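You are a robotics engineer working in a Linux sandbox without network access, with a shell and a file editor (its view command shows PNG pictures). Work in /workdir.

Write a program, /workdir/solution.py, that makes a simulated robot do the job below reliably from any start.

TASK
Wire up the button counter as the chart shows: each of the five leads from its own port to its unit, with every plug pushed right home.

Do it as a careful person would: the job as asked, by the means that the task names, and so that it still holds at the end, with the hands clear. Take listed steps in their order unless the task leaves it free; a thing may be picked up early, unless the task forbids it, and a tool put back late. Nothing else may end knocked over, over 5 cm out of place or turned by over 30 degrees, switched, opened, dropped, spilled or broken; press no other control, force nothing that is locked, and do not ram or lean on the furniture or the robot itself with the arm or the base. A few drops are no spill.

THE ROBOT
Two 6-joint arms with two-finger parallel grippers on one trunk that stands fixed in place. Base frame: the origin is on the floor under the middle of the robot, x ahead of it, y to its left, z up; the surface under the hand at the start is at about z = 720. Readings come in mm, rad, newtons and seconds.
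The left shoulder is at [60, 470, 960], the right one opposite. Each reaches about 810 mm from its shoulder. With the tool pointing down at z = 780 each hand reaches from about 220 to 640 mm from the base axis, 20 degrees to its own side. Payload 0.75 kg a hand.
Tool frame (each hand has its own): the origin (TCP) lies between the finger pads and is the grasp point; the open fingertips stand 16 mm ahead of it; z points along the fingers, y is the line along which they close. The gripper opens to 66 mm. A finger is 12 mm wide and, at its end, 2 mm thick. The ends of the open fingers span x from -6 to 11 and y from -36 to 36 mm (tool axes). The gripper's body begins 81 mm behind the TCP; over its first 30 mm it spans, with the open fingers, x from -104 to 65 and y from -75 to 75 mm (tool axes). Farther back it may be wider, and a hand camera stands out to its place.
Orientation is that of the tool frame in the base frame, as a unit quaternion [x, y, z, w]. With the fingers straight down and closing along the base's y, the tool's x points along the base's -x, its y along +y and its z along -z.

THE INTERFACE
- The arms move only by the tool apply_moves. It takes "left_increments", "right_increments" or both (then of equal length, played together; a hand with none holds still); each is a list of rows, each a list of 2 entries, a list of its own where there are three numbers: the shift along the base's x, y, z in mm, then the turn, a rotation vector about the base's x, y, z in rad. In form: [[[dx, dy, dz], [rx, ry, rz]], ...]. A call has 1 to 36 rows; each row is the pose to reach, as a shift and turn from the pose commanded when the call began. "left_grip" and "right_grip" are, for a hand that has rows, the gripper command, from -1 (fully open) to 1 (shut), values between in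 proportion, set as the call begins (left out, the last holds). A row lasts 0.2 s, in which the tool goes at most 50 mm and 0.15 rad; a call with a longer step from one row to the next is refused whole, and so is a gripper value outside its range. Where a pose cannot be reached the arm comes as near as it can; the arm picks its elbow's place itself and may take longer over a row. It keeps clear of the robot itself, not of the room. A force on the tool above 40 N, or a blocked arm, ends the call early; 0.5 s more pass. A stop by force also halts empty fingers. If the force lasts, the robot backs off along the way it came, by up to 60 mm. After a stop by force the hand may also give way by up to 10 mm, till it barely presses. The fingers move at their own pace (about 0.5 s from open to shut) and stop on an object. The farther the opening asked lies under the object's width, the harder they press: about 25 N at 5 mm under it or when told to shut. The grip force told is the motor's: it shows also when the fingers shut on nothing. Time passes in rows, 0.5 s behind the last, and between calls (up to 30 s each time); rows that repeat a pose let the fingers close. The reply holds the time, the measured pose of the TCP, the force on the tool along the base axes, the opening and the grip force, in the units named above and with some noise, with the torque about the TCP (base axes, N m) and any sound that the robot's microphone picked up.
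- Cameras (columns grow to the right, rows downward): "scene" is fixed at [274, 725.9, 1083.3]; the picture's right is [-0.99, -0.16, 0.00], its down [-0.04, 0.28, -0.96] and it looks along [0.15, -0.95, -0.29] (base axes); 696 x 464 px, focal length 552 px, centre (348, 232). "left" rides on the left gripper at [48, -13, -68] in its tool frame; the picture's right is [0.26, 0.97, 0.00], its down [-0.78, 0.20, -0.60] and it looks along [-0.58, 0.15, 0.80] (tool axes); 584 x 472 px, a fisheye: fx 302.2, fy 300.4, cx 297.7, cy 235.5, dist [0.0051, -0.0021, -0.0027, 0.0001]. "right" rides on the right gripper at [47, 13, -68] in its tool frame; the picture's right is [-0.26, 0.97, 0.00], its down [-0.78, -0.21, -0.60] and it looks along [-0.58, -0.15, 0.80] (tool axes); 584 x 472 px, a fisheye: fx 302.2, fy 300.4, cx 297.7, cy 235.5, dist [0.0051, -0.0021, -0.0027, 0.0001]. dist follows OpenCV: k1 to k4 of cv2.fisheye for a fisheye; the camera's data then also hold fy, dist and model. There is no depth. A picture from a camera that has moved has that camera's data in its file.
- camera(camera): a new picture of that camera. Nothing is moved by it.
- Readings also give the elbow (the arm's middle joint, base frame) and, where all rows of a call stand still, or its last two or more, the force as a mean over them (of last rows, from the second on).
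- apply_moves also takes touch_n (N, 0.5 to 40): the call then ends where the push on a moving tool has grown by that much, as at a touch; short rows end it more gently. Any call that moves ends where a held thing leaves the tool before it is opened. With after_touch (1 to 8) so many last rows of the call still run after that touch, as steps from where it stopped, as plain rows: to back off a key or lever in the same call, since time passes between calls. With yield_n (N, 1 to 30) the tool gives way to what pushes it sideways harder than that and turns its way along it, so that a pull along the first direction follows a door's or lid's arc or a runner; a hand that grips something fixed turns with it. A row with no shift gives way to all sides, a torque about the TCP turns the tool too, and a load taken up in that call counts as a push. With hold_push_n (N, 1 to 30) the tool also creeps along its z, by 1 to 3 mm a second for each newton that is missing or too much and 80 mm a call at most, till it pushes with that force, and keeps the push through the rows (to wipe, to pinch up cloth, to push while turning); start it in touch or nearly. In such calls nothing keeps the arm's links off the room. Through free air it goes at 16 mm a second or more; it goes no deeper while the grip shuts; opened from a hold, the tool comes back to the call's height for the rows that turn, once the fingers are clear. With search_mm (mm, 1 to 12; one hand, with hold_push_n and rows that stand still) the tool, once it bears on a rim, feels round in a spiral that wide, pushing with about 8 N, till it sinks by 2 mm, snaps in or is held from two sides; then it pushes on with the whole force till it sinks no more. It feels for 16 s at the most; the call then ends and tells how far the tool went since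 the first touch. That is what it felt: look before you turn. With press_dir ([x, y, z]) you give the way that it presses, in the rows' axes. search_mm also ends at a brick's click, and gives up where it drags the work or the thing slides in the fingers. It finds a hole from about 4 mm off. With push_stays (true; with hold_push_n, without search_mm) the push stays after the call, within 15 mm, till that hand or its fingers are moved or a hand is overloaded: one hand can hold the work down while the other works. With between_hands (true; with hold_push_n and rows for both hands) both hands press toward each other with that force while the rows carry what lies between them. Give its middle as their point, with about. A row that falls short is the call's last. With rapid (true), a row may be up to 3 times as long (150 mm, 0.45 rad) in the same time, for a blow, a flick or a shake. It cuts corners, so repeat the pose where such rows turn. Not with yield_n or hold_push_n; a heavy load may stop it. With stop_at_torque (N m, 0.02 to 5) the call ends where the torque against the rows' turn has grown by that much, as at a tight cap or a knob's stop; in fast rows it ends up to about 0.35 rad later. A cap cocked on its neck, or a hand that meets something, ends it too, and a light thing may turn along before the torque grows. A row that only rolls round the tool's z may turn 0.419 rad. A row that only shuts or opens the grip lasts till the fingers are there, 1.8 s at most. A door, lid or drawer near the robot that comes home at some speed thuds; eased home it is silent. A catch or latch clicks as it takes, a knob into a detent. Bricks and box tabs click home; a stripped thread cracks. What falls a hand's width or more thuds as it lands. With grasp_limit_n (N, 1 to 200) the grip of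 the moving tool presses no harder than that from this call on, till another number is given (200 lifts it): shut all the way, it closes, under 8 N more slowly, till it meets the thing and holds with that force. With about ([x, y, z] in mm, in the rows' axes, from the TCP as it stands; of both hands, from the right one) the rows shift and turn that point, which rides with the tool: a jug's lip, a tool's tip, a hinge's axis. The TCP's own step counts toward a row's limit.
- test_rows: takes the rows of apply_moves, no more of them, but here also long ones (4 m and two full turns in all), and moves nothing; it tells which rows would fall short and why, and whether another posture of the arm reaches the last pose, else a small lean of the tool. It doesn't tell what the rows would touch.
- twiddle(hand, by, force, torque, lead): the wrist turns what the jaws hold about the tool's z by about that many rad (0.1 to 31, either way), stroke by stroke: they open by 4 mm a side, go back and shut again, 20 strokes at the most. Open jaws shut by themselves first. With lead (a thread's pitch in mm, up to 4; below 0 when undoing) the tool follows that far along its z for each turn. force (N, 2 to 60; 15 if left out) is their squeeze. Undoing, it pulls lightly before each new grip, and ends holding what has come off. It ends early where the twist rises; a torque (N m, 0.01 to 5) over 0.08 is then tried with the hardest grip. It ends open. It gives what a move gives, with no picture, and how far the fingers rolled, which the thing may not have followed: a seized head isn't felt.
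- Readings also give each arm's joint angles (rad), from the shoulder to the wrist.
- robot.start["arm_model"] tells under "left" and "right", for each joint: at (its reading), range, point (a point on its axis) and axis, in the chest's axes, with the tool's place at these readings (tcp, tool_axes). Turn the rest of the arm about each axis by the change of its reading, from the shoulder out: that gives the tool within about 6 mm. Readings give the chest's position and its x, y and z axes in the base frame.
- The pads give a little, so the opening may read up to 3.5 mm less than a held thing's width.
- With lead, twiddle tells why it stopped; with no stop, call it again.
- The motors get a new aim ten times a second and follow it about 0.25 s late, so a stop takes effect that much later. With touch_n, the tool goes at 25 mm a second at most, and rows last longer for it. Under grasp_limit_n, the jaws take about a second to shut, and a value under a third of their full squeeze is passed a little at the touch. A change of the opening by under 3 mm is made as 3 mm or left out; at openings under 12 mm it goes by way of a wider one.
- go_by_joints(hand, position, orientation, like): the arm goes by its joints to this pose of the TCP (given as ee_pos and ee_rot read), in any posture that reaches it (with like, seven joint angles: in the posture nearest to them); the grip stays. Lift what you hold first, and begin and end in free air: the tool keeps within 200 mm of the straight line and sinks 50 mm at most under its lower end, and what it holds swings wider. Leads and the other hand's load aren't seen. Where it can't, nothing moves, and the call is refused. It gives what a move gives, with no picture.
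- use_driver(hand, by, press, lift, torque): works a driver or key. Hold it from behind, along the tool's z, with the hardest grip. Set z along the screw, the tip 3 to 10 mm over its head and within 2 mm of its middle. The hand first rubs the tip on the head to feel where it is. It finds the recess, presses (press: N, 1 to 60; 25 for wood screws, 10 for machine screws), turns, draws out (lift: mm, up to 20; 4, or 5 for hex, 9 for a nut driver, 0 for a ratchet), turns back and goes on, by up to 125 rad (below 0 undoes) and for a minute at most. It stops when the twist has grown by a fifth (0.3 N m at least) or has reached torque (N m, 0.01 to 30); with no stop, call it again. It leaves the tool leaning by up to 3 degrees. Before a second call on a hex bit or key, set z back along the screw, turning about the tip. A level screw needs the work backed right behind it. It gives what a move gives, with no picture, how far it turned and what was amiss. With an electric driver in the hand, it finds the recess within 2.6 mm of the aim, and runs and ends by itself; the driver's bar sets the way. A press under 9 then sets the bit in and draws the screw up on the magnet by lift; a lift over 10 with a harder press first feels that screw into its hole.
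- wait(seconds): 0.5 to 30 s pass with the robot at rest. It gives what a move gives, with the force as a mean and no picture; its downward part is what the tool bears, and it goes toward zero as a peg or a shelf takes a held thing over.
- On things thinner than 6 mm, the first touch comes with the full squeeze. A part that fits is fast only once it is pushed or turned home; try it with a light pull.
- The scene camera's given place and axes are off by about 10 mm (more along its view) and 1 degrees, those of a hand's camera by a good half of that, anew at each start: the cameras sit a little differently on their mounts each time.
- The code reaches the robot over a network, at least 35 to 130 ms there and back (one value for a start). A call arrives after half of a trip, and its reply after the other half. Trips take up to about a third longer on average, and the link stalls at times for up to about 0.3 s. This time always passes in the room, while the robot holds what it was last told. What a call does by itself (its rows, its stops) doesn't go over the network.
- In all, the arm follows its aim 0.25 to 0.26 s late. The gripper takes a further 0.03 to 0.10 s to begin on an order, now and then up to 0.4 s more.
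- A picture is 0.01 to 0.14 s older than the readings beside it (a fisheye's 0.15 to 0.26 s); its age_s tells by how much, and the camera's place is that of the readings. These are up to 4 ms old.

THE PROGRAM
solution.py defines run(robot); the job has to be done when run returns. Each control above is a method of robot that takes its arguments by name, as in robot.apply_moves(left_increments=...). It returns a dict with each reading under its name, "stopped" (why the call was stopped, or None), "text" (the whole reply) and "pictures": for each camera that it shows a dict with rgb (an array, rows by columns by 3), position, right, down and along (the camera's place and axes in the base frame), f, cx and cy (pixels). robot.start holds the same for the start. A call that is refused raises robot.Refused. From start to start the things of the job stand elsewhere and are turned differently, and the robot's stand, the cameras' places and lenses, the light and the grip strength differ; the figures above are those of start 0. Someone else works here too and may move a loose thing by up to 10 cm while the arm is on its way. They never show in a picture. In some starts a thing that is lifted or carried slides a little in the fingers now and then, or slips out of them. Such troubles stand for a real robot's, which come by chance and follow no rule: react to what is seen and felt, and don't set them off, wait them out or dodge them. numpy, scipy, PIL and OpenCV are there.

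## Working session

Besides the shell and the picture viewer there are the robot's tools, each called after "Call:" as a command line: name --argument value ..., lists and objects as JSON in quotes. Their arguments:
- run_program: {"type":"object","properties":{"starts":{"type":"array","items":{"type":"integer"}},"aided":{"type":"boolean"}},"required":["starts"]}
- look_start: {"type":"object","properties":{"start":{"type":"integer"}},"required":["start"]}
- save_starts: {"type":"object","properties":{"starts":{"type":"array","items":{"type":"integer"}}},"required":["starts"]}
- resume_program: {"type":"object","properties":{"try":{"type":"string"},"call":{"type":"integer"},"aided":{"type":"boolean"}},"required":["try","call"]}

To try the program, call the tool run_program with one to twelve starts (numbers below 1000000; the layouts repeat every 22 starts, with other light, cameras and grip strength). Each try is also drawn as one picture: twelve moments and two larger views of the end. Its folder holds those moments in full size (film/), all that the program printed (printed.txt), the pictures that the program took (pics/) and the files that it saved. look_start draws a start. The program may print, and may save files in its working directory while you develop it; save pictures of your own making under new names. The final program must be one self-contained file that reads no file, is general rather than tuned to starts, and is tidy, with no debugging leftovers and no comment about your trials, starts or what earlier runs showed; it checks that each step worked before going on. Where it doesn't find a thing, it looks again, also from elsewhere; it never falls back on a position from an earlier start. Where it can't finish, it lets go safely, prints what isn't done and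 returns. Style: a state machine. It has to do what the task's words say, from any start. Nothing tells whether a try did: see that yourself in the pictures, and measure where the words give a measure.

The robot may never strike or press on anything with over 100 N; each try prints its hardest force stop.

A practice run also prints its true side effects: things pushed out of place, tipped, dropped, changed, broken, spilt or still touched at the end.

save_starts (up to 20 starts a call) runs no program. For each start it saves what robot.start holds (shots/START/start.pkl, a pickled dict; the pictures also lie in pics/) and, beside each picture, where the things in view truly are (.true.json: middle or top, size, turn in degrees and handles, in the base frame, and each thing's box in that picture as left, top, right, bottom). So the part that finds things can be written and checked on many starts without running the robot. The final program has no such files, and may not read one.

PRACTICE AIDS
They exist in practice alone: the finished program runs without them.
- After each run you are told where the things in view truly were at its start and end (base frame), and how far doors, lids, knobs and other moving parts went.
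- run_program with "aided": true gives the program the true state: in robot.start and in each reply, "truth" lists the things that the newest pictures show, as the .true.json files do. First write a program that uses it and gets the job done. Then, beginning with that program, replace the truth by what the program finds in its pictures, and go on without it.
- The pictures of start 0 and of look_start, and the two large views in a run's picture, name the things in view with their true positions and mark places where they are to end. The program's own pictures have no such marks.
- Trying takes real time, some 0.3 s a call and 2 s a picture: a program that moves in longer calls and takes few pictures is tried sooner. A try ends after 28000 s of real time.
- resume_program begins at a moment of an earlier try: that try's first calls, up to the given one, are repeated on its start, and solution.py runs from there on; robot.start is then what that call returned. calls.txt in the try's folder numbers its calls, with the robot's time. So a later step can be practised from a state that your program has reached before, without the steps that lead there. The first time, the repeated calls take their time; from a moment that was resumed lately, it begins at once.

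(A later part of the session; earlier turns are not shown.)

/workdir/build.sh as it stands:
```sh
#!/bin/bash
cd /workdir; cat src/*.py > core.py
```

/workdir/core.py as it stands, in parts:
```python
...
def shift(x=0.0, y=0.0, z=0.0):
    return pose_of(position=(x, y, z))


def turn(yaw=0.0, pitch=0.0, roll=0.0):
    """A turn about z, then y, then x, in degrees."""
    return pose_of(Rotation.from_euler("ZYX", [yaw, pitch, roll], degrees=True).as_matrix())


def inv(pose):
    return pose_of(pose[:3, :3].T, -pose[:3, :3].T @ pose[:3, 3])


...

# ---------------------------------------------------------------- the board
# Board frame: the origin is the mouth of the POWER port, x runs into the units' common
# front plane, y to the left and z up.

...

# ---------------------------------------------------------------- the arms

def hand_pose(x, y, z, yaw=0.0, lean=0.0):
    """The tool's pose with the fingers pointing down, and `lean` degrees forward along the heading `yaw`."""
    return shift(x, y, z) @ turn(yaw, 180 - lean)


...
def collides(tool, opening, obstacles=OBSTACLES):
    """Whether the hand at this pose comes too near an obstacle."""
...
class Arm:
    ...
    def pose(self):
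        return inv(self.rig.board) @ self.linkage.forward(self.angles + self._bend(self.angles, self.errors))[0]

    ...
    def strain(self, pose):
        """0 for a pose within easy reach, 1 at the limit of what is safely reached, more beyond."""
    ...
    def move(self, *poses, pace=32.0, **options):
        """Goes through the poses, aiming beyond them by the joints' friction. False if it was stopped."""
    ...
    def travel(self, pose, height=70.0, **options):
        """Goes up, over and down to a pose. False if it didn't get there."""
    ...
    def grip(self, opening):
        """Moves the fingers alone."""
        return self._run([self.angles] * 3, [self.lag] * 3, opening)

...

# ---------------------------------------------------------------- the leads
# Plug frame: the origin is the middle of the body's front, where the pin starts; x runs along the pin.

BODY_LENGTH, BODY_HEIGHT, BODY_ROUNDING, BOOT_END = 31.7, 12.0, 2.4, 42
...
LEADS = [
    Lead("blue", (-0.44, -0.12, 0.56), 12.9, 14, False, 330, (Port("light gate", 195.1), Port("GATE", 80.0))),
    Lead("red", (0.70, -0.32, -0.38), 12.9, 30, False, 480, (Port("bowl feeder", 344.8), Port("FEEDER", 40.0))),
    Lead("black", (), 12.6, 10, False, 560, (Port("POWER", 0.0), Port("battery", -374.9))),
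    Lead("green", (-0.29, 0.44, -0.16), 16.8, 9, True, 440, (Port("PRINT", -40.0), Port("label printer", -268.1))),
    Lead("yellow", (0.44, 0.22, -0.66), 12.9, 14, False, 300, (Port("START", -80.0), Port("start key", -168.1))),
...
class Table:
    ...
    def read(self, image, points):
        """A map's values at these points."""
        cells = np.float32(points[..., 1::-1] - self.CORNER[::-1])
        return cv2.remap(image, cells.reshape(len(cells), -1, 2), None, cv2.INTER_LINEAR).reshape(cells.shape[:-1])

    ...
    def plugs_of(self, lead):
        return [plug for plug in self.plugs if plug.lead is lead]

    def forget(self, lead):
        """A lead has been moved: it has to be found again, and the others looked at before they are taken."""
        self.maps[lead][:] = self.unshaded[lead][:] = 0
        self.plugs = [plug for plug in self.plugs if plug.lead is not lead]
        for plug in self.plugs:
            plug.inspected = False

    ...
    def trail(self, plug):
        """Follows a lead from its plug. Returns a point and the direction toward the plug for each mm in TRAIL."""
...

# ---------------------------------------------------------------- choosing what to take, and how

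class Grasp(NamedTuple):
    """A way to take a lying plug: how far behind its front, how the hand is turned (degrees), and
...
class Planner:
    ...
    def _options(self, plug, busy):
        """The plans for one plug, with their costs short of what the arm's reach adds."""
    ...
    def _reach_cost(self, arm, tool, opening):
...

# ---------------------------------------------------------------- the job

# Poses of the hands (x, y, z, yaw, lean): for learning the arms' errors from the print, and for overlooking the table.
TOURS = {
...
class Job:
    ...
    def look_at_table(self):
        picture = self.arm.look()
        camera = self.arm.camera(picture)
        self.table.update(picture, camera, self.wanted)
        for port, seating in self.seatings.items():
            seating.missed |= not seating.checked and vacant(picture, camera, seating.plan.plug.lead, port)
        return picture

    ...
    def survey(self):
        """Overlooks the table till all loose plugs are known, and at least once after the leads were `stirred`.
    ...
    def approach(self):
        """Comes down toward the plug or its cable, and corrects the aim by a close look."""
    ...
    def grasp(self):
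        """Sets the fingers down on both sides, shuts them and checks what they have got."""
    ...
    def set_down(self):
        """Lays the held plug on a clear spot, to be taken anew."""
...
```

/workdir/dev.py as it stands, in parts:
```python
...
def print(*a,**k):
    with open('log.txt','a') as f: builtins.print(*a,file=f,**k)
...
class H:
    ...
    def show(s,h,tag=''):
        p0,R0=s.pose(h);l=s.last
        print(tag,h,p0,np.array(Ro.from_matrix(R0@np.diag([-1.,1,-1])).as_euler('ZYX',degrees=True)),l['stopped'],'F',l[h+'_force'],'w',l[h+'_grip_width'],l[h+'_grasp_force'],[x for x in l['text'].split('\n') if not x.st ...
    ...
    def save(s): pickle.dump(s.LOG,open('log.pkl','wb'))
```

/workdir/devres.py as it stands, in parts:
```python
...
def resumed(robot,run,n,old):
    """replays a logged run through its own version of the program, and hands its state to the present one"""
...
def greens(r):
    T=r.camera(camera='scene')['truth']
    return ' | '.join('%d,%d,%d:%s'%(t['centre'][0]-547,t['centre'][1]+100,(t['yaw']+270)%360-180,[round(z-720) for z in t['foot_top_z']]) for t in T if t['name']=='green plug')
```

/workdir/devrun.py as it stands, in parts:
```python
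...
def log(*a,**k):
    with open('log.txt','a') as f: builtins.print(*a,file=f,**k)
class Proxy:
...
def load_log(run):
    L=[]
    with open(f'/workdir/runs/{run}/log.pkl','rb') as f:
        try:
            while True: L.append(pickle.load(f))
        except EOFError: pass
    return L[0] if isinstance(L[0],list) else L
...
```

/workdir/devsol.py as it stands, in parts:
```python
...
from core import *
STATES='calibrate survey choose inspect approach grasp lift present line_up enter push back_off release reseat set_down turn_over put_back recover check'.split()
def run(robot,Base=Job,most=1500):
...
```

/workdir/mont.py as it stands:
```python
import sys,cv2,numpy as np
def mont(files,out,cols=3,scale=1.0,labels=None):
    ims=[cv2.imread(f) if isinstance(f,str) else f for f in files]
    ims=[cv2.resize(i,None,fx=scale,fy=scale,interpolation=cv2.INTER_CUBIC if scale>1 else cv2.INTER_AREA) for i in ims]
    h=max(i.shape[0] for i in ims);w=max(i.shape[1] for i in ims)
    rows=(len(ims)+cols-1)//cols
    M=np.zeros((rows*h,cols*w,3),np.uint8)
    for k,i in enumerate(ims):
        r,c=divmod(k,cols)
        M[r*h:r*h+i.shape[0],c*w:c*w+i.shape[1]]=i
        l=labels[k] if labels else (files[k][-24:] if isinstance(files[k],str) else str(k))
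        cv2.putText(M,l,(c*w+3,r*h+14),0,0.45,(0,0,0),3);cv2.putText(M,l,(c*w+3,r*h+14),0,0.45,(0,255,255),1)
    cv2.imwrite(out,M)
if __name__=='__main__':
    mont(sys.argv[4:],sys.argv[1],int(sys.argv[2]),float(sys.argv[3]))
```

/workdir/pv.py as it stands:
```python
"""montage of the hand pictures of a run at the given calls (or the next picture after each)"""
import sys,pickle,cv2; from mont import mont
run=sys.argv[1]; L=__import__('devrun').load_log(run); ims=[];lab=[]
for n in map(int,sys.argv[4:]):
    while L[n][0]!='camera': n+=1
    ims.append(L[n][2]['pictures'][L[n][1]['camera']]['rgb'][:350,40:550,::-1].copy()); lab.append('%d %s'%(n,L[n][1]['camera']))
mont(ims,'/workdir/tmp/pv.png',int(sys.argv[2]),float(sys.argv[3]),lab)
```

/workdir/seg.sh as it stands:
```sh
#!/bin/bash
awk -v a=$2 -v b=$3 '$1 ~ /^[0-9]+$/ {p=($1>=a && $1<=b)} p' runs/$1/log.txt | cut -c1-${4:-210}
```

```bash
cd /workdir && cp core.py cores/core_turnover.py && python - <<'E'
s=open('cores/core_036.py').read()
import re
marks=['\n\n# ---------------------------------------------------------------- the board','\n\n# ---------------------------------------------------------------- the arms','\n\n# ---------------------------------------------------------------- the leads','\n\n# ---------------------------------------------------------------- choosing what','\n\n# ---------------------------------------------------------------- the job']
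idx=[0]+[s.index(m)+ (1 if s[s.index(m)+2]=='\n' else 0) for m in marks]+[len(s)]
for n,a,b in zip(['a_geometry','b_board','c_arm','d_plugs','e_plan','f_job'],idx,idx[1:]):
    open('src/%s.py'%n,'w').write(s[a:b])
E
./build.sh; cmp core.py cores/core_036.py; sed -i 's/ turn_over put_back/ put_back/' devsol.py; head -4 src/e_plan.py | cat -A | cut -c1-80; cat devrun.py exp.py | head -120; cat runs/039_start271/log.txt | head -40
```

```text
$
$
# ---------------------------------------------------------------- choosing what
$
"""logging proxy for experiments"""
import pickle, numpy as np, builtins, time, traceback
np.set_printoptions(precision=2,suppress=True,linewidth=220)
def log(*a,**k):
    with open('log.txt','a') as f: builtins.print(*a,file=f,**k)
class Proxy:
    def __init__(s,r): s.r=r; s.start=r.start; s.Refused=r.Refused; s.n=0; s.truth={}; s.out=open('log.pkl','wb'); pickle.dump(('start',{},r.start),s.out); s.last=r.start; s.note(r.start)
    def note(s,rep):
        if rep.get('truth'): s.truth=rep['truth']
    def __getattr__(s,name):
        f=getattr(s.r,name)
        def call(**k):
            s.n+=1; rep=f(**k); s.note(rep); pickle.dump((name,k,rep),s.out)
            if name!='camera': s.last=rep
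            return rep
        return call
    def extra(s): return [x for x in s.last['text'].split('\n') if not x.startswith(('left','right','chest','time'))]
    def save(s): s.out.close()
def load_log(run):
    L=[]
    with open(f'/workdir/runs/{run}/log.pkl','rb') as f:
        try:
            while True: L.append(pickle.load(f))
        except EOFError: pass
    return L[0] if isinstance(L[0],list) else L
class Replay:
    """feeds a saved log back to the program"""
    class Refused(Exception): pass
    def __init__(s,run): s.L=load_log(run); s.start=s.L[0][2]; s.n=0
    def __getattr__(s,name):
        def call(**k):
            s.n+=1; assert s.L[s.n][0]==name,(s.n,name,s.L[s.n][0]); return s.L[s.n][2]
        return call
from core import *
from devrun import *
PORTS={'blue':(194.8,80),'red':(344,40),'black':(0,-374.2),'green':(-40,-267.6),'yellow':(-80,-167.8)}
LEN={'blue':(56,14),'yellow':(56,14),'red':(72,30),'black':(52,10),'green':(51,9)}
TOUR={'right':[(-110,-40,60,0,42),(-90,-60,40,75,25),(-90,-150,60,5,35),(-80,-40,40,-45,25),(-70,-10,20,10,35),(-70,-270,60,-10,25)],
      'left':[(-110,130,60,-15,42),(-90,110,40,-75,25),(-80,200,70,-5,38),(-80,110,40,30,30),(-70,100,20,-10,38),(-70,300,60,-10,35)]}
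def show(p): return np.r_[p[:3,3],Rotation.from_matrix(p[:3,:3]).as_euler('ZYX',degrees=True)].round(1)
def park(a): a.move(hand_pose(-220,70+a.sign*400,170,0,5),pace=44)
def tour(rig):
    park(rig.arms[1])
    for a in rig.arms:
        for p in TOUR[a.side]:
            T=hand_pose(*p); a.move(T,pace=44); e=untwist(inv(T)@a.pose)
            pic=a.look(); c0=a.camera(pic); n=rig.sight(pic); d=untwist(inv(c0)@a.camera(pic))
            log(a.side,p,'strain %.2f'%a.strain(T),'err',e[:3].round(1),n,d[:3].round(1),np.degrees(d[3:]).round(1))
        park(a)
    b=rig.board[:3,3]; O=np.array([496.7+50*round((b[0]-497)/50),50*round(b[1]/50),765.5]); log('board',b,heading(rig.board),O)
    return O
def plugs(truth,O,c):
    out=[]
    for t in truth:
        if t['name']==c+' plug':
            L,pin=LEN[c]; out.append(shift(*(np.array(t['centre'])-O))@turn(t['yaw']+90,90-t['tilt'])@shift(L/2-pin))
    return out
def grip(lean,roll=0,back=17,deep=11): return shift(-back)@turn(0,0,roll)@turn(0,180-lean)@shift(0,0,-deep)
K=np.array([75,200,200,60,80,40.])
def push(a,pose,point,F,rows=3):
    q=a.posture(pose)[0]; _,ax,pt=a.linkage.forward(q)
    tau=np.cross(ax,apply(a.rig.board,point)-pt)@a.rig.board[:3,0]*F/1000
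    way=np.sign(a.posture(shift(2)@pose)[0]-q)
    lag=tau/K+0.85*a.PLAY*way
    t=np.linspace(0,1,rows+1)[1:,None].tolist()+[[1]]
    return a._run(a.angles+(q-a.angles)*t,a.lag+(lag-a.lag)*t)
def near(r,O,c,at): return min(plugs(r.truth,O,c),key=lambda p:np.linalg.norm(p[:3,3]-at[:3,3]))
def low(lean,clear): # depth along the tool at which the tips clear the table by so much
    l=np.radians(lean); return (17.7*np.cos(l)+8.98*np.sin(l)-6+clear)/np.cos(l)
def fetch(r,rig,O,a,c,guess,lean=24,back=15):
    a.move(hand_pose(guess[0]-80,guess[1],200,0,5),pace=44,opening=66); a.look()
    ps=plugs(r.truth,O,c); ps=[p for p in ps if p[2,3]<-25]
    P=min(ps,key=lambda p:np.linalg.norm(p[:2,3]-guess)); log('==',c,show(P))
    P=shift(P[0,3],P[1,3],LYING)@turn(heading(P)); T=P@grip(lean,back=back,deep=low(lean,0.7)); log('strain',a.strain(T))
    a.move(shift(z=50)@T,opening=40); rig.sight(a.look())
    a.move(shift(z=20)@T,opening=28); a.look(); a.move(shift(z=10)@T); a.move(T); log('down',(a.pose[:3,3]-T[:3,3]),a.force,r.extra())
    a.stay(2,opening=0); log('shut',a.width,a.squeeze,(a.pose[:3,3]-T[:3,3]),a.force); a.look()
    H=inv(a.pose)@P; H[1,3]=0; G=inv(H)
    a.move(shift(z=60)@T); a.look(); log('held',show(inv(a.pose@inv(G))@near(r,O,c,a.pose)))
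    return G
1 shut 5.3 -179,-40,-51:[0, 18] | -132,-415,-48:[0, 17]
14
   [ 1.4 -2.2 -2.1] 5.3 -178,-43,-31:[2, 20]
   [-0.3 -0.8  0.4] 5.3 -178,-44,33:[3, 26] | -132,-415,-56:[0, 17]
   [ 0.  -0.6 -0.3] 5.3 -177,-45,35:[4, 21] | -132,-415,-59:[0, 17]
   [1.6 1.  3.7] 5.3 -175,-43,35:[0, 18] | -132,-415,-58:[0, 17]
23
open 8.3 -175,-43,34:[0, 21] | -132,-415,-53:[0, 17]
26
open 14.5 -180,-36,26:[0, 17] | -132,-415,-37:[0, 17]
away -180,-36,26:[0, 17] | -132,-415,-37:[0, 17]
-1 shut 6.0 -180,-35,-48:[0, 18] | -132,-415,-39:[0, 17]
39
   [-0.5  1.2 -2.1] 6.0 -182,-35,-110:[2, 19] | -132,-415,-33:[0, 17]
   [-0.2  1.3  0.7] 6.0 -183,-34,-138:[2, 26]
   [-0.8  0.3  0.9] 6.0 -184,-34,-140:[5, 23] | -132,-415,92:[0, 17]
   [1.6 1.2 3.7] 6.0 -182,-33,-140:[-1, 18] | -132,-415,82:[0, 17]
48
open 8.7 -164,-49,18:[0, 17] | -132,-415,-35:[0, 17]
51
open 14.3 -164,-49,18:[0, 17] | -132,-415,-35:[0, 17]
away -164,-49,18:[0, 17] | -132,-415,-35:[0, 17]
```

```bash
cd /workdir && cat > solution.py <<'E'
import sys; sys.path.insert(0,'/workdir')
from devres import *
def run(robot):
    r=Proxy(robot); j,_=resumed(r,'036_start271',205,'core_036'); a=j.arm; lead=j.lead
    j.set_down(); j.survey(); log('start',greens(r))
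    for way in (1,-1):
        best=None
        for plug in j.table.plugs_of(lead):
            for cost,plan in j.planner._options(plug,a):
                if plan.grasp.back>=206 and plan.arm is a and plan.grasp.lean==4:
                    c=j.planner._reach_cost(a,plan.tool,20)
                    last=shift(z=40)@plan.spot@turn(0,0,way*90)@inv(plan.spot)@plan.tool
                    c+=a.strain(last)+cost*0.3
                    if best is None or c<best[0]: best=(c,plan)
        j.plan=best[1]; log('plan',best[0],j.plan.grasp,show(j.plan.spot),show(j.plan.plug.pose))
        log(j.approach().__name__); log(j.grasp().__name__,a.width)
        spot,tool=j.plan.spot,j.plan.tool
        for rise,roll in ((10,0),(35,0),(35,30),(35,50),(35,70),(35,90),(35,50),(8,50)):
            t=shift(z=rise)@spot@turn(0,0,way*roll)@inv(spot)@tool
            a.move(t); log('  ',rise,roll,'strain %.1f'%a.strain(t),(a.pose[:3,3]-t[:3,3]).round(1),a.width,greens(r))
        a.grip(14); log('open',a.width,greens(r))
        a.move(a.pose@shift(z=-90),opening=50); j.table.forget(lead); j.survey(); log('away',r.n,greens(r))
    r.save()
E
```

```text
(no output)
```

Call:
resume_program --try "036_start271" --call 205 --aided true

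```text
start 271: the program crashed; ended at 338 s after 9 calls; force stops 0; side effects: none; picture: runs/040_start271/film.png
truly, at the start (base frame, mm): blue lead middle [447.0, 65.0, 722.0]; blue plug middle [451.0, 251.0, 726.0], turned -1.0 degrees; blue plug middle [443.0, -121.0, 726.0], turned 178.0 degrees; red lead middle [423.0, -22.0, 723.0]; red plug middle [416.0, 251.0, 726.0], turned 3.0 degrees; red plug middle [408.0, -295.0, 726.0], turned 177.0 degrees; black lead middle [427.0, -228.0, 722.0]; black plug middle [398.0, 73.0, 726.0], turned 5.0 degrees; black plug middle [444.0, -530.0, 726.0], turned -176.0 degrees; green lead middle [465.0, -183.0, 723.0]; green plug middle [507.0, 56.0, 726.0], turned -7.0 degrees; green plug middle [423.0, -422.0, 726.0], turned 166.0 degrees; yellow lead middle [501.0, -230.0, 723.0]; yellow plug middle [475.0, -56.0, 727.0], turned 14.0 degrees; yellow plug middle [516.0, -405.0, 726.0], turned -174.0 degrees; new sieve middle [387.0, 390.0, 733.0], turned -90.0 degrees
truly, at the end (base frame, mm): blue lead middle [447.0, 65.0, 722.0]; blue plug middle [451.0, 251.0, 726.0], turned -1.0 degrees; blue plug middle [439.0, -121.0, 726.0], turned 176.0 degrees; red lead middle [423.0, -22.0, 723.0]; red plug middle [416.0, 251.0, 726.0], turned 3.0 degrees; red plug middle [408.0, -295.0, 726.0], turned 177.0 degrees; black lead middle [427.0, -228.0, 722.0]; black plug middle [398.0, 73.0, 726.0], turned 7.0 degrees; black plug middle [447.0, -530.0, 726.0], turned -176.0 degrees; green lead middle [289.0, -399.0, 724.0]; green plug middle [363.0, -421.0, 728.0], turned -141.0 degrees; green plug middle [408.0, -530.0, 726.0], turned 54.0 degrees; yellow lead middle [438.0, -223.0, 746.0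]; yellow plug middle [533.0, -180.0, 766.0], turned -90.0 degrees; yellow plug middle [533.0, -268.0, 766.0], turned -90.0 degrees; new sieve middle [387.0, 390.0, 733.0], turned -90.0 degrees
Traceback (most recent call last):
  File "solution.py", line 15, in run
    j.plan=best[1]; log('plan',best[0],j.plan.grasp,show(j.plan.spot),show(j.plan.plug.pose))
           ~~~~^^^
TypeError: 'NoneType' object is not subscriptable
```

```bash
cd /workdir && cat runs/040_start271/log.txt; ls runs/040_start271/pics runs/040_start271/film
```

```text
start -184,-321,-51:[0, 17] | -139,-430,144:[0, 12]
runs/040_start271/film:
00_320s.png
01_320s.png
02_337s.png
03_337s.png
04_337s.png
05_337s.png
06_338s.png
07_338s.png
08_338s.png
09_338s.png
10_338s.png
11_338s.png

runs/040_start271/pics:
247_right.json
247_right.png
250_right.json
250_right.png
251_scene.json
251_scene.png
```

View /workdir/runs/040_start271/film.png

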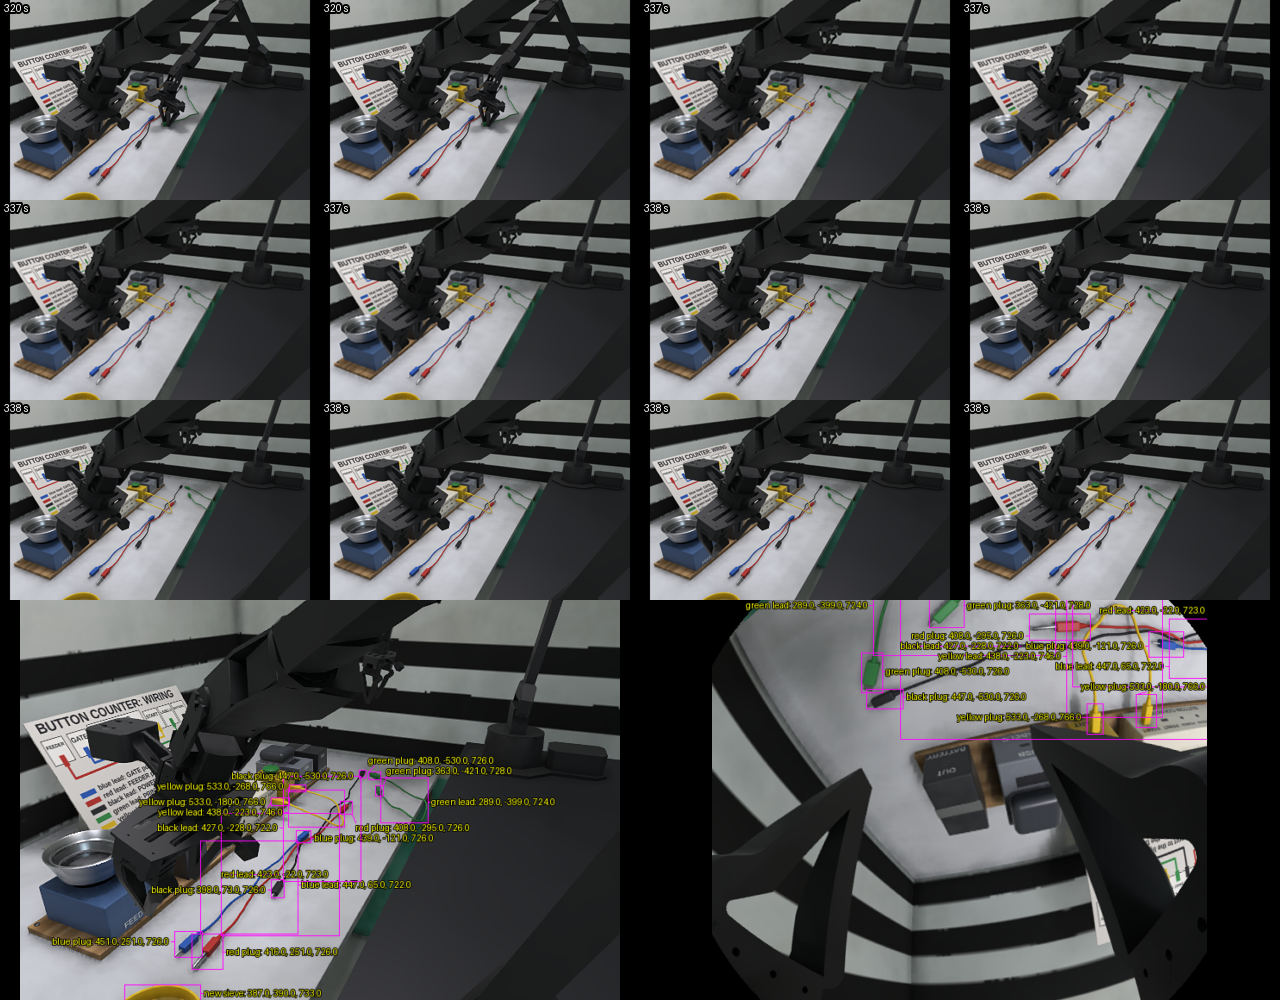

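```bash
cd /workdir && ./seg.sh 036_start271 60 160 | grep -v '   F ' | head -70; python - <<'E'
from devrun import *
L=load_log('036_start271')
for n in range(60,160):
    if L[n][0]=='camera':
        T=L[n][2].get('truth') or []
        print(n,L[n][1]['camera'],' | '.join('%d,%d,%d:%s'%(t['centre'][0]-547,t['centre'][1]+100,(t['yaw']+270)%360-180,[round(z-720) for z in t['foot_top_z']]) for t in T if t['name']=='green plug'))
E
```

```text
  60 push     -> release 
      gap start key -0.1 0.4 true [-0.3 -0.1 -0.5  0.  -1. ]
  62 release  -> survey 
  67 survey   -> choose blu(-98,348,87) blu(-103,-17,-90) red(-137,-183,-92) red(-133,340,92) bla(-148,175,94) bla(-102,-430,-86) gre(-39,158,82) gre(-124,-324,-102) yel(-66,73,79)
  69 choose   -> inspect green [-37, 174, -40, 83, 0, -1] 1.96 right (182, 18, 0, 0, -0.3) PRINT move slide [ -7. -19.] err [0.2, 1.7, -0.4, -0.3, 0.4]
  69 inspect  -> choose 
  71 choose   -> approach green [-37, 174, -40, 83, 0, 0] 0.00 right (182, 18, 0, 0, -0.3) PRINT move slide [ -37. -103.] err [0.2, 1.7, 0.0, -0.3, 0.0]
  71 approach -> grasp 
      shut 2.5 33.1
  76 grasp    -> lift w 2.5/33 err [ 32.2  -5.3   0.  -12.5   0. ] roll 0 pads [-182.8    0.    -0.4]
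  81 lift     -> set_down 
  84 set_down -> survey 
  90 survey   -> choose blu(-98,348,87) blu(-103,-19,-91) red(-133,340,92) red(-137,-185,-92) bla(-148,172,95) bla(-102,-428,-87) gre(-69,-34,24) gre(-117,-402,-108) yel(-61,3,52)
  92 choose   -> inspect yellow [-52, 16, -39, 52, -2, -2] 1.92 right (15, 18, 0, 0, 0.7) START direct slide [0. 0.] err [0.3, -1.3, -0.1, -0.5, -1.5]
  92 inspect  -> choose 
  94 choose   -> approach yellow [-52, 17, -40, 53, -2, -3] 1.92 right (15, 18, 0, 0, 0.7) START direct slide [0. 0.] err [0.6, -0.2, -0.7, -0.1, -1.9]
  94 approach -> grasp 
      shut 11.7 32.7
  97 grasp    -> lift w 11.7/32 err [-0.1 -0.1  0.  -0.1  0. ] roll 0 pads [-14.8   0.    1.1]
 101 lift     -> present 
      held share 0.78 moved [ 0.4 -0.1 -0.2  0.3 -0.3 -0. ]
 105 present  -> line_up w 11.7/33 err [-0.1 -0.5 -1.4  0.1  0. ] roll 0 pads [-15.2   0.1   1.4]
 107 line_up  -> enter 
 120 enter    -> push 
      call 125 miss 2.7 [-16.4 -80.2  15.7] [-4.3  6.  -2. ] snap  
 122 push     -> release 
      gap START -0.1 -0.5 true [-0.3  0.  -0.5  0.   0. ]
 126 release  -> survey 
 131 survey   -> choose blu(-98,348,87) blu(-107,-19,-93) red(-133,340,92) red(-137,-185,-92) bla(-148,172,96) bla(-101,-432,-87) gre(-69,-32,24)! gre(-22,3,32)
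 133 choose   -> inspect green [-9, 12, -40, 32, 1, -1] 1.71 right (15, 26, -10, 0, 0.7) PRINT direct slide [-17. -11.] err [0.8, -0.5, -1.9, 20.3, 0.8]
 133 inspect  -> choose 
 135 choose   -> approach green [-10, 13, -40, 33, 0, 0] 1.89 right (15, 26, -10, 0, 0.7) PRINT direct slide [-17. -11.] err [-0.4, 0.5, -2.0, 20.6, -0.2]
 135 approach -> grasp 
      shut 10.8 33.1
 138 grasp    -> lift w 10.8/33 err [  0.4  -0.3  -3.  179.5  -0. ] roll 0 pads [-19.    0.    4.3]
 143 lift     -> set_down 
 147 set_down -> survey 
 153 survey   -> choose blu(-98,348,87) blu(-106,-20,-94) red(-133,340,92) red(-136,-185,-92) bla(-101,-434,-87) bla(-146,172,96) gre(-185,65,86) gre(-126,-400,-100)
 155 choose   -> approach green [-184, 81, -40, 87, -1, -1] 1.82 right (15, 18, 0, 0, 0.7) PRINT direct slide [ -1. -20.] err [-2.6, 4.6, -2.4, 15.7, -0.9]
 155 approach -> grasp 
      shut 10.8 32.9
 158 grasp    -> lift w 10.8/32 err [-0.4  1.  -3.  89.9  0. ] roll 0 pads [-16.2   0.    1.4]
67 right -40,156,83:[0, 12] | -124,-322,-104:[0, 13]
69 right -40,156,83:[0, 12] | -124,-322,-104:[0, 13]
71 right -40,156,83:[0, 12] | -124,-322,-104:[0, 13]
74 right -40,156,83:[0, 12] | -124,-322,-104:[0, 13]
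76 right -40,156,83:[0, 12] | -124,-322,-104:[0, 13]
90 right -72,-34,38:[0, 17] | -118,-394,-108:[0, 17]
92 right -72,-34,38:[0, 17] | -118,-394,-108:[0, 17]
94 right -72,-34,38:[0, 17] | -118,-394,-108:[0, 17]
97 right -72,-34,38:[0, 17] | -118,-394,-108:[0, 17]
105 right -24,4,33:[0, 18] | -118,-394,-106:[0, 17]
107 right -24,4,12:[0, 17] | -117,-394,-107:[0, 17]
109 right -24,4,12:[0, 17] | -117,-394,-107:[0, 17]
131 right -24,4,12:[0, 17] | -118,-394,-107:[0, 17]
133 right -24,4,12:[0, 17] | -118,-394,-107:[0, 17]
135 right -24,4,12:[0, 17] | -118,-394,-107:[0, 17]
138 right -24,4,12:[0, 17] | -118,-394,-107:[0, 17]
147 right -43,-6,-149:[54, 73] | -129,-395,50:[0, 17]
153 right -183,60,71:[0, 17] | -129,-395,-79:[0, 17]
155 right -183,60,71:[0, 17] | -129,-395,-79:[0, 17]
158 right -183,60,71:[0, 17] | -129,-395,-79:[0, 17]
```

```bash
cd /workdir && cat > solution.py <<'E'
import sys; sys.path.insert(0,'/workdir')
from devres import *
def run(robot):
    r=Proxy(robot); j,_=resumed(r,'036_start271',90,'core_036'); a=j.arm; lead=LEADS[3]
    log('start',greens(r))
    for way in (1,-1,1):
        best=None
        for plug in j.table.plugs_of(lead):
            for cost,plan in j.planner._options(plug,a):
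                if plan.grasp.back>=206 and plan.arm is a and plan.grasp.lean==4:
                    c=j.planner._reach_cost(a,plan.tool,20)
                    last=shift(z=40)@plan.spot@turn(0,0,way*90)@inv(plan.spot)@plan.tool
                    c+=a.strain(last)+cost*0.3
                    if best is None or c<best[0]: best=(c,plan)
        j.plan=best[1]; log('plan',best[0],j.plan.grasp,show(j.plan.spot),show(j.plan.plug.pose))
        log(j.approach().__name__); log(j.grasp().__name__,a.width)
        spot,tool=j.plan.spot,j.plan.tool
        for rise,roll in ((10,0),(35,0),(35,30),(35,50),(35,70),(35,90),(35,50),(8,50)):
            t=shift(z=rise)@spot@turn(0,0,way*roll)@inv(spot)@tool
            if collides(t,10): log('collides'); continue
            a.move(t); log('  ',rise,roll,'strain %.1f'%a.strain(t),(a.pose[:3,3]-t[:3,3]).round(1),a.width,greens(r))
        a.grip(14); log('open',a.width,greens(r))
        a.move(a.pose@shift(z=-90),opening=50); j.table.forget(lead); j.survey(); log('away',r.n,greens(r))
    r.save()
E
```

```text
(no output)
```

Call:
resume_program --try "036_start271" --call 90 --aided true

```text
start 271: the program crashed; ended at 163 s after 1 calls; force stops 0; side effects: none; picture: runs/041_start271/film.png
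truly, at the start (base frame, mm): blue lead middle [447.0, 65.0, 722.0]; blue plug middle [451.0, 251.0, 726.0], turned -1.0 degrees; blue plug middle [443.0, -121.0, 726.0], turned 178.0 degrees; red lead middle [423.0, -22.0, 723.0]; red plug middle [416.0, 251.0, 726.0], turned 3.0 degrees; red plug middle [408.0, -295.0, 726.0], turned 177.0 degrees; black lead middle [427.0, -228.0, 722.0]; black plug middle [398.0, 73.0, 726.0], turned 5.0 degrees; black plug middle [444.0, -530.0, 726.0], turned -176.0 degrees; green lead middle [465.0, -183.0, 723.0]; green plug middle [507.0, 56.0, 726.0], turned -7.0 degrees; green plug middle [423.0, -422.0, 726.0], turned 166.0 degrees; yellow lead middle [501.0, -230.0, 723.0]; yellow plug middle [475.0, -56.0, 727.0], turned 14.0 degrees; yellow plug middle [516.0, -405.0, 726.0], turned -174.0 degrees; new sieve middle [387.0, 390.0, 733.0], turned -90.0 degrees
truly, at the end (base frame, mm): blue lead middle [447.0, 65.0, 722.0]; blue plug middle [451.0, 251.0, 726.0], turned -1.0 degrees; blue plug middle [443.0, -121.0, 726.0], turned 178.0 degrees; red lead middle [423.0, -22.0, 723.0]; red plug middle [416.0, 251.0, 726.0], turned 3.0 degrees; red plug middle [408.0, -295.0, 726.0], turned 177.0 degrees; black lead middle [427.0, -227.0, 722.0]; black plug middle [398.0, 73.0, 726.0], turned 6.0 degrees; black plug middle [444.0, -530.0, 726.0], turned -177.0 degrees; green lead middle [418.0, -289.0, 732.0]; green plug middle [475.0, -134.0, 728.0], turned -52.0 degrees; green plug middle [429.0, -494.0, 728.0], turned 162.0 degrees; yellow lead middle [433.0, -222.0, 736.0]; yellow plug middle [486.0, -94.0, 726.0], turned -37.0 degrees; yellow plug middle [533.0, -268.0, 766.0], turned -89.0 degrees; new sieve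 middle [387.0, 390.0, 733.0], turned -90.0 degrees
Traceback (most recent call last):
  File "solution.py", line 15, in run
    j.plan=best[1]; log('plan',best[0],j.plan.grasp,show(j.plan.spot),show(j.plan.plug.pose))
           ~~~~^^^
TypeError: 'NoneType' object is not subscriptable
```

```bash
cd /workdir && cat runs/041_start271/log.txt
```

```text
start -72,-34,38:[0, 17] | -118,-394,-108:[0, 17]
```

```bash
cd /workdir && python pv.py 036_start271 3 0.9 69 74 76 84 86 88 && cp tmp/pv.png tmp/pv1.png
```

```text
(no output)
```

View /workdir/tmp/pv1.png

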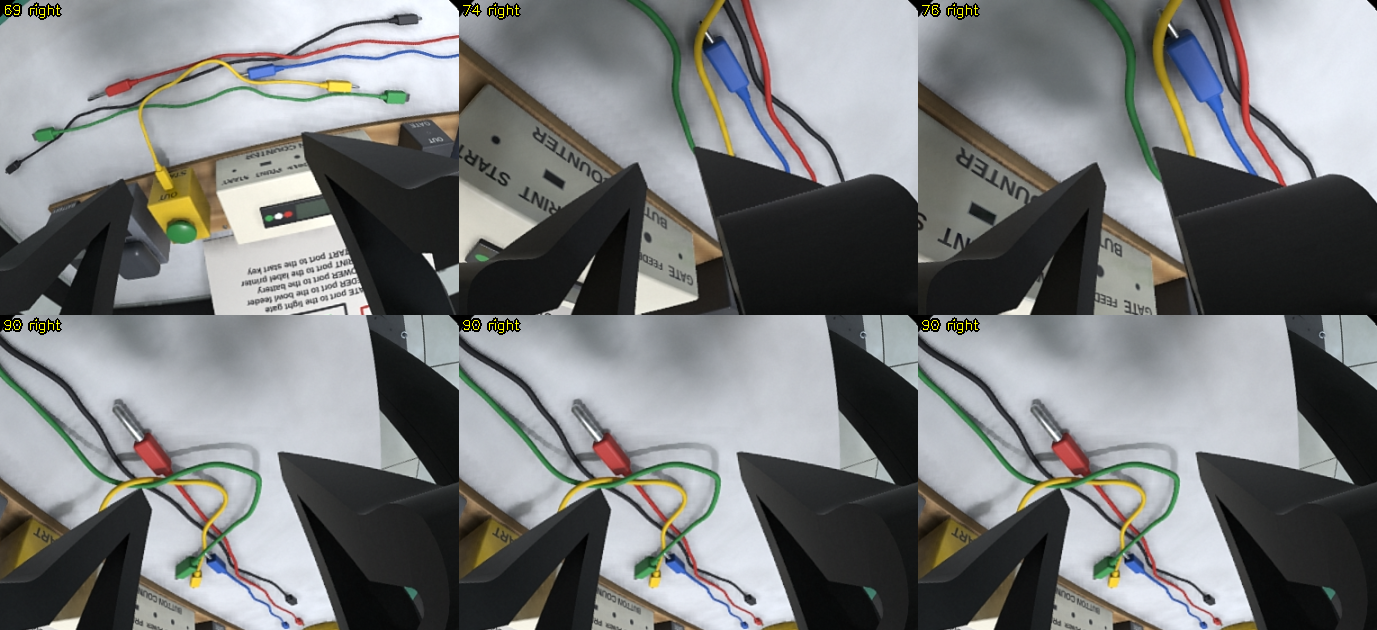

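View /workdir/runs/041_start271/film.png

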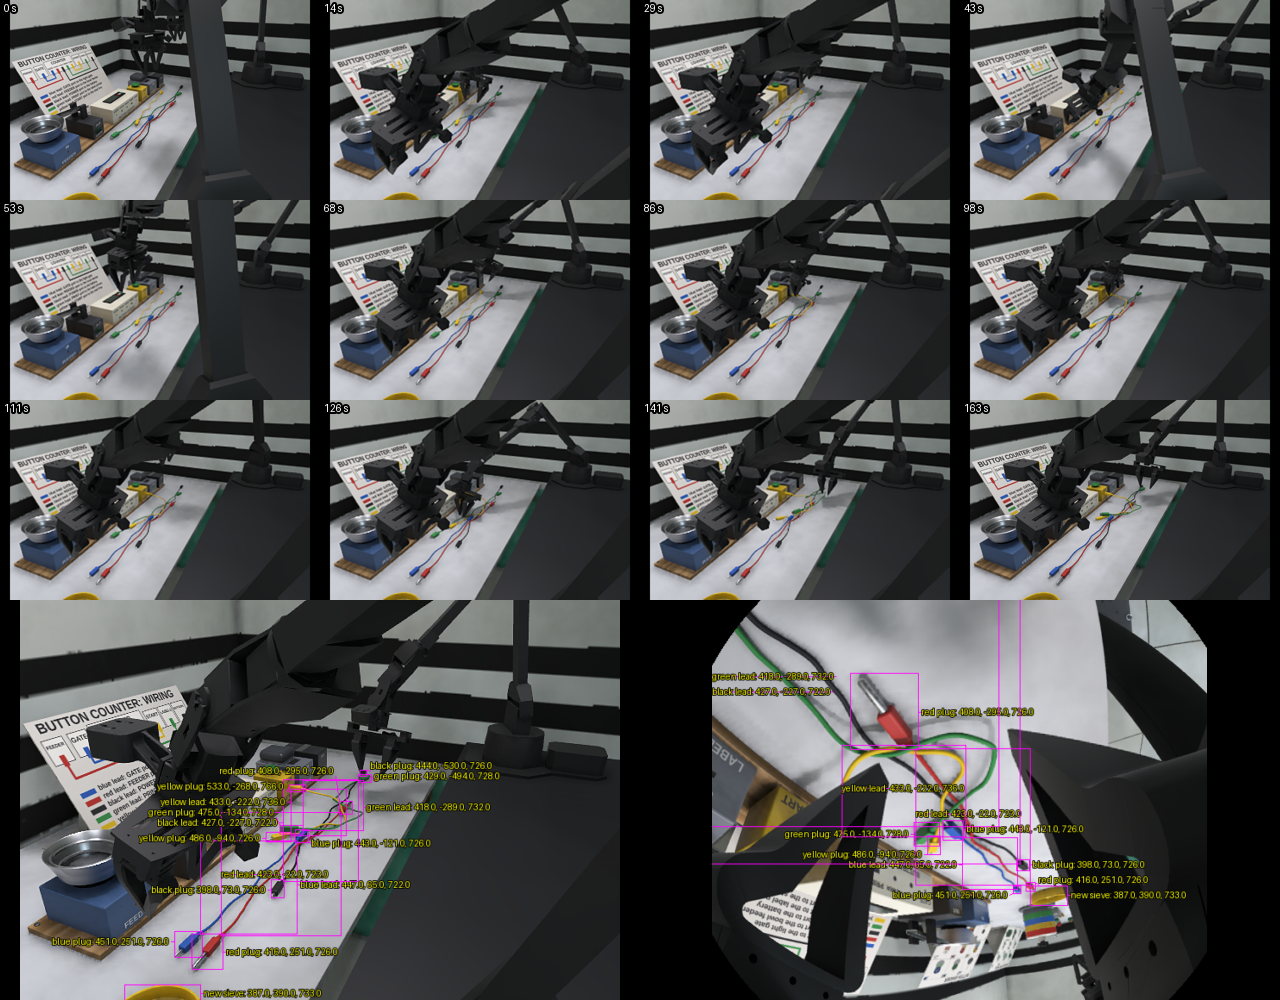

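```bash
cd /workdir && ./seg.sh 036_start271 160 330 | grep survey | grep -o '^ *[0-9]* [a-z_]* *->\|gre([^)]*)' | tr '\n' ' '; python pv.py 036_start271 3 0.9 172 175 193 215 283 324
```

```text
 167 set_down ->  173 survey   -> gre(-134,-427,-37) gre(-158,-299,-58)  189 set_down ->  195 survey   -> gre(-186,7,53) gre(-130,-417,115)  209 set_down ->  215 survey   -> gre(-128,-424,-64) gre(-173,-43,35)  229 set_down ->  235 survey   -> gre(-200,-17,48) gre(-129,-421,-61)  253 set_down ->  259 survey   -> gre(-129,-418,-56) gre(-193,-62,39)  277 set_down ->  283 survey   -> gre(-159,-79,66) gre(-199,-55,21)  297 set_down ->  303 survey   -> gre(-221,-78,5) gre(-159,-79,66)  318 set_down ->  324 survey   -> gre(-158,-78,67) gre(-182,45,32) 
```

View /workdir/tmp/pv.png

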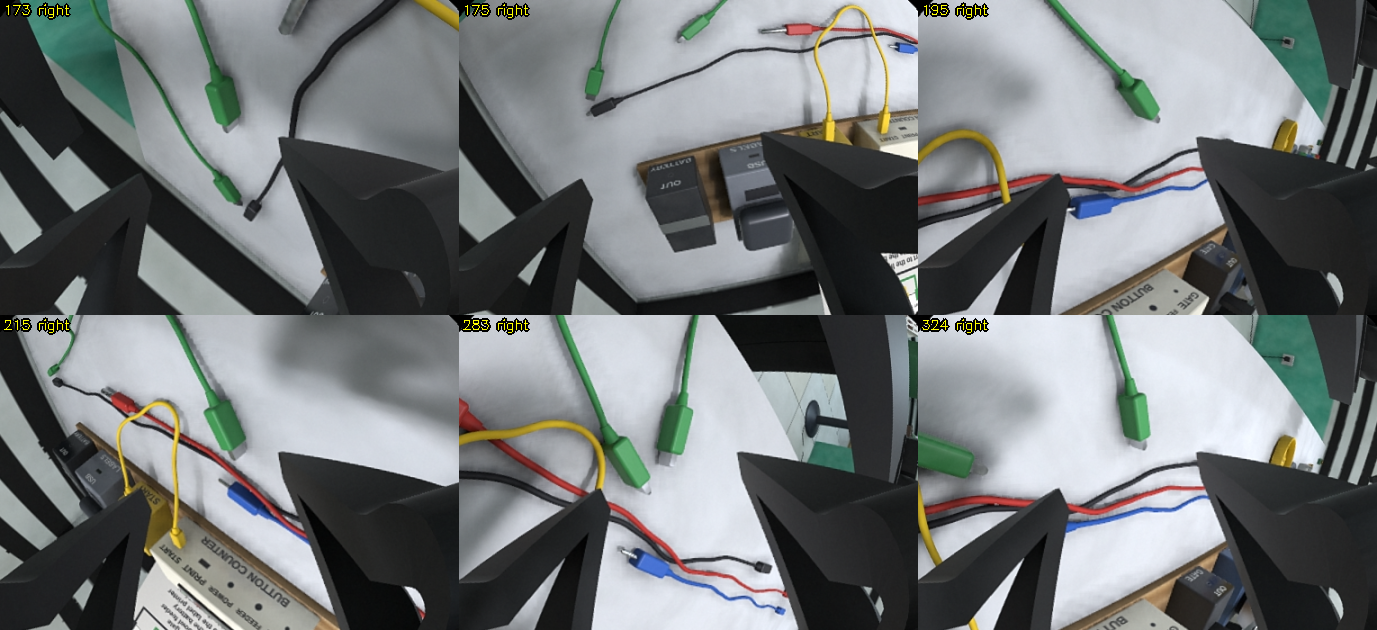

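```bash
cd /workdir && cat > solution.py <<'E'
import sys; sys.path.insert(0,'/workdir')
from devres import *
def run(robot):
    r=Proxy(robot); j,_=resumed(r,'036_start271',195,'core_036'); a=j.arm; lead=LEADS[3]
    log('start',greens(r))
    for way in (1,-1,1):
        for y in (-260,-100):
            a.travel(hand_pose(-290,y,210,0,0),opening=66); j.look_at_table()
        best=None
        for plug in j.table.plugs_of(lead):
            log('trail',j.table.trail(plug)[0][::40].round().tolist())
            for cost,plan in j.planner._options(plug,a):
                if plan.grasp.back>=182 and plan.arm is a and plan.grasp.lean==4:
                    c=j.planner._reach_cost(a,plan.tool,20)
                    last=shift(z=40)@plan.spot@turn(0,0,way*90)@inv(plan.spot)@plan.tool
                    c+=a.strain(last)-plan.grasp.back/50
                    if best is None or c<best[0]: best=(c,plan)
        if best is None or best[0]==np.inf: log('none',best); break
        j.plan=best[1]; log('plan',best[0],j.plan.grasp,show(j.plan.spot),show(j.plan.plug.pose))
        log(j.approach().__name__); log(j.grasp().__name__,a.width)
        spot,tool=j.plan.spot,j.plan.tool
        for rise,roll in ((10,0),(35,0),(35,30),(35,50),(35,70),(35,90),(35,50),(8,50)):
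            t=shift(z=rise)@spot@turn(0,0,way*roll)@inv(spot)@tool
            if collides(t,10) or a.strain(t)>1.3: log('collides',roll,a.strain(t)); continue
            a.move(t); log('  ',rise,roll,'strain %.1f'%a.strain(t),(a.pose[:3,3]-t[:3,3]).round(1),a.width,greens(r))
        a.grip(14); log('open',a.width,greens(r))
        a.move(a.pose@shift(z=-90),opening=50); j.table.forget(lead); j.survey(); log('away',r.n,greens(r))
    r.save()
E
```

```text
(no output)
```

Call:
resume_program --try "036_start271" --call 195 --aided true

```text
start 271: the program crashed; ended at 341 s after 5 calls; force stops 0; side effects: none; picture: runs/042_start271/film.png
truly, at the start (base frame, mm): blue lead middle [447.0, 65.0, 722.0]; blue plug middle [451.0, 251.0, 726.0], turned -1.0 degrees; blue plug middle [443.0, -121.0, 726.0], turned 178.0 degrees; red lead middle [423.0, -22.0, 723.0]; red plug middle [416.0, 251.0, 726.0], turned 3.0 degrees; red plug middle [408.0, -295.0, 726.0], turned 177.0 degrees; black lead middle [427.0, -228.0, 722.0]; black plug middle [398.0, 73.0, 726.0], turned 5.0 degrees; black plug middle [444.0, -530.0, 726.0], turned -176.0 degrees; green lead middle [465.0, -183.0, 723.0]; green plug middle [507.0, 56.0, 726.0], turned -7.0 degrees; green plug middle [423.0, -422.0, 726.0], turned 166.0 degrees; yellow lead middle [501.0, -230.0, 723.0]; yellow plug middle [475.0, -56.0, 727.0], turned 14.0 degrees; yellow plug middle [516.0, -405.0, 726.0], turned -174.0 degrees; new sieve middle [387.0, 390.0, 733.0], turned -90.0 degrees
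truly, at the end (base frame, mm): blue lead middle [447.0, 65.0, 722.0]; blue plug middle [451.0, 251.0, 726.0], turned -1.0 degrees; blue plug middle [439.0, -121.0, 726.0], turned 176.0 degrees; red lead middle [423.0, -22.0, 723.0]; red plug middle [416.0, 251.0, 726.0], turned 3.0 degrees; red plug middle [408.0, -295.0, 726.0], turned 177.0 degrees; black lead middle [427.0, -228.0, 722.0]; black plug middle [398.0, 73.0, 726.0], turned 7.0 degrees; black plug middle [447.0, -530.0, 726.0], turned -176.0 degrees; green lead middle [331.0, -301.0, 728.0]; green plug middle [362.0, -96.0, 728.0], turned -45.0 degrees; green plug middle [415.0, -515.0, 728.0], turned -129.0 degrees; yellow lead middle [438.0, -223.0, 746.0]; yellow plug middle [533.0, -180.0, 766.0], turned -90.0 degrees; yellow plug middle [533.0, -268.0, 766.0], turned -90.0 degrees; new sieve middle [387.0, 390.0, 733.0], turned -90.0 degrees
Traceback (most recent call last):
  File "solution.py", line 19, in run
    j.plan=best[1]; log('plan',best[0],j.plan.grasp,show(j.plan.spot),show(j.plan.plug.pose))
                                                    ^^^^
NameError: name 'show' is not defined
```

```bash
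cd /workdir && cat runs/042_start271/log.txt
```

```text
start -185,4,45:[0, 17] | -132,-415,-39:[0, 17]
trail [[-160.0, 44.0], [-183.0, 12.0], [-204.0, -22.0], [-223.0, -56.0], [-244.0, -90.0], [-266.0, -124.0], [-281.0, -160.0], [-284.0, -199.0], [-286.0, -239.0]]
trail [[-109.0, -461.0], [-126.0, -425.0], [-142.0, -388.0], [-157.0, -351.0], [-176.0, -316.0], [-195.0, -281.0], [-211.0, -244.0], [-230.0, -209.0], [-256.0, -179.0]]
```

```bash
cd /workdir && sed -i 's/^from devres import \*/from devres import *\nfrom exp import show/' solution.py && python - <<'E'
from mont import mont
import glob,cv2
fs=sorted(glob.glob('runs/042_start271/pics/*.png')); print(fs)
mont([cv2.imread(f)[:460,:584] for f in fs],'/workdir/tmp/pv.png',3,0.9,[f[-14:] for f in fs])
E
```

```text
['runs/042_start271/pics/231_right.png', 'runs/042_start271/pics/232_scene.png', 'runs/042_start271/pics/234_right.png', 'runs/042_start271/pics/236_right.png']
```

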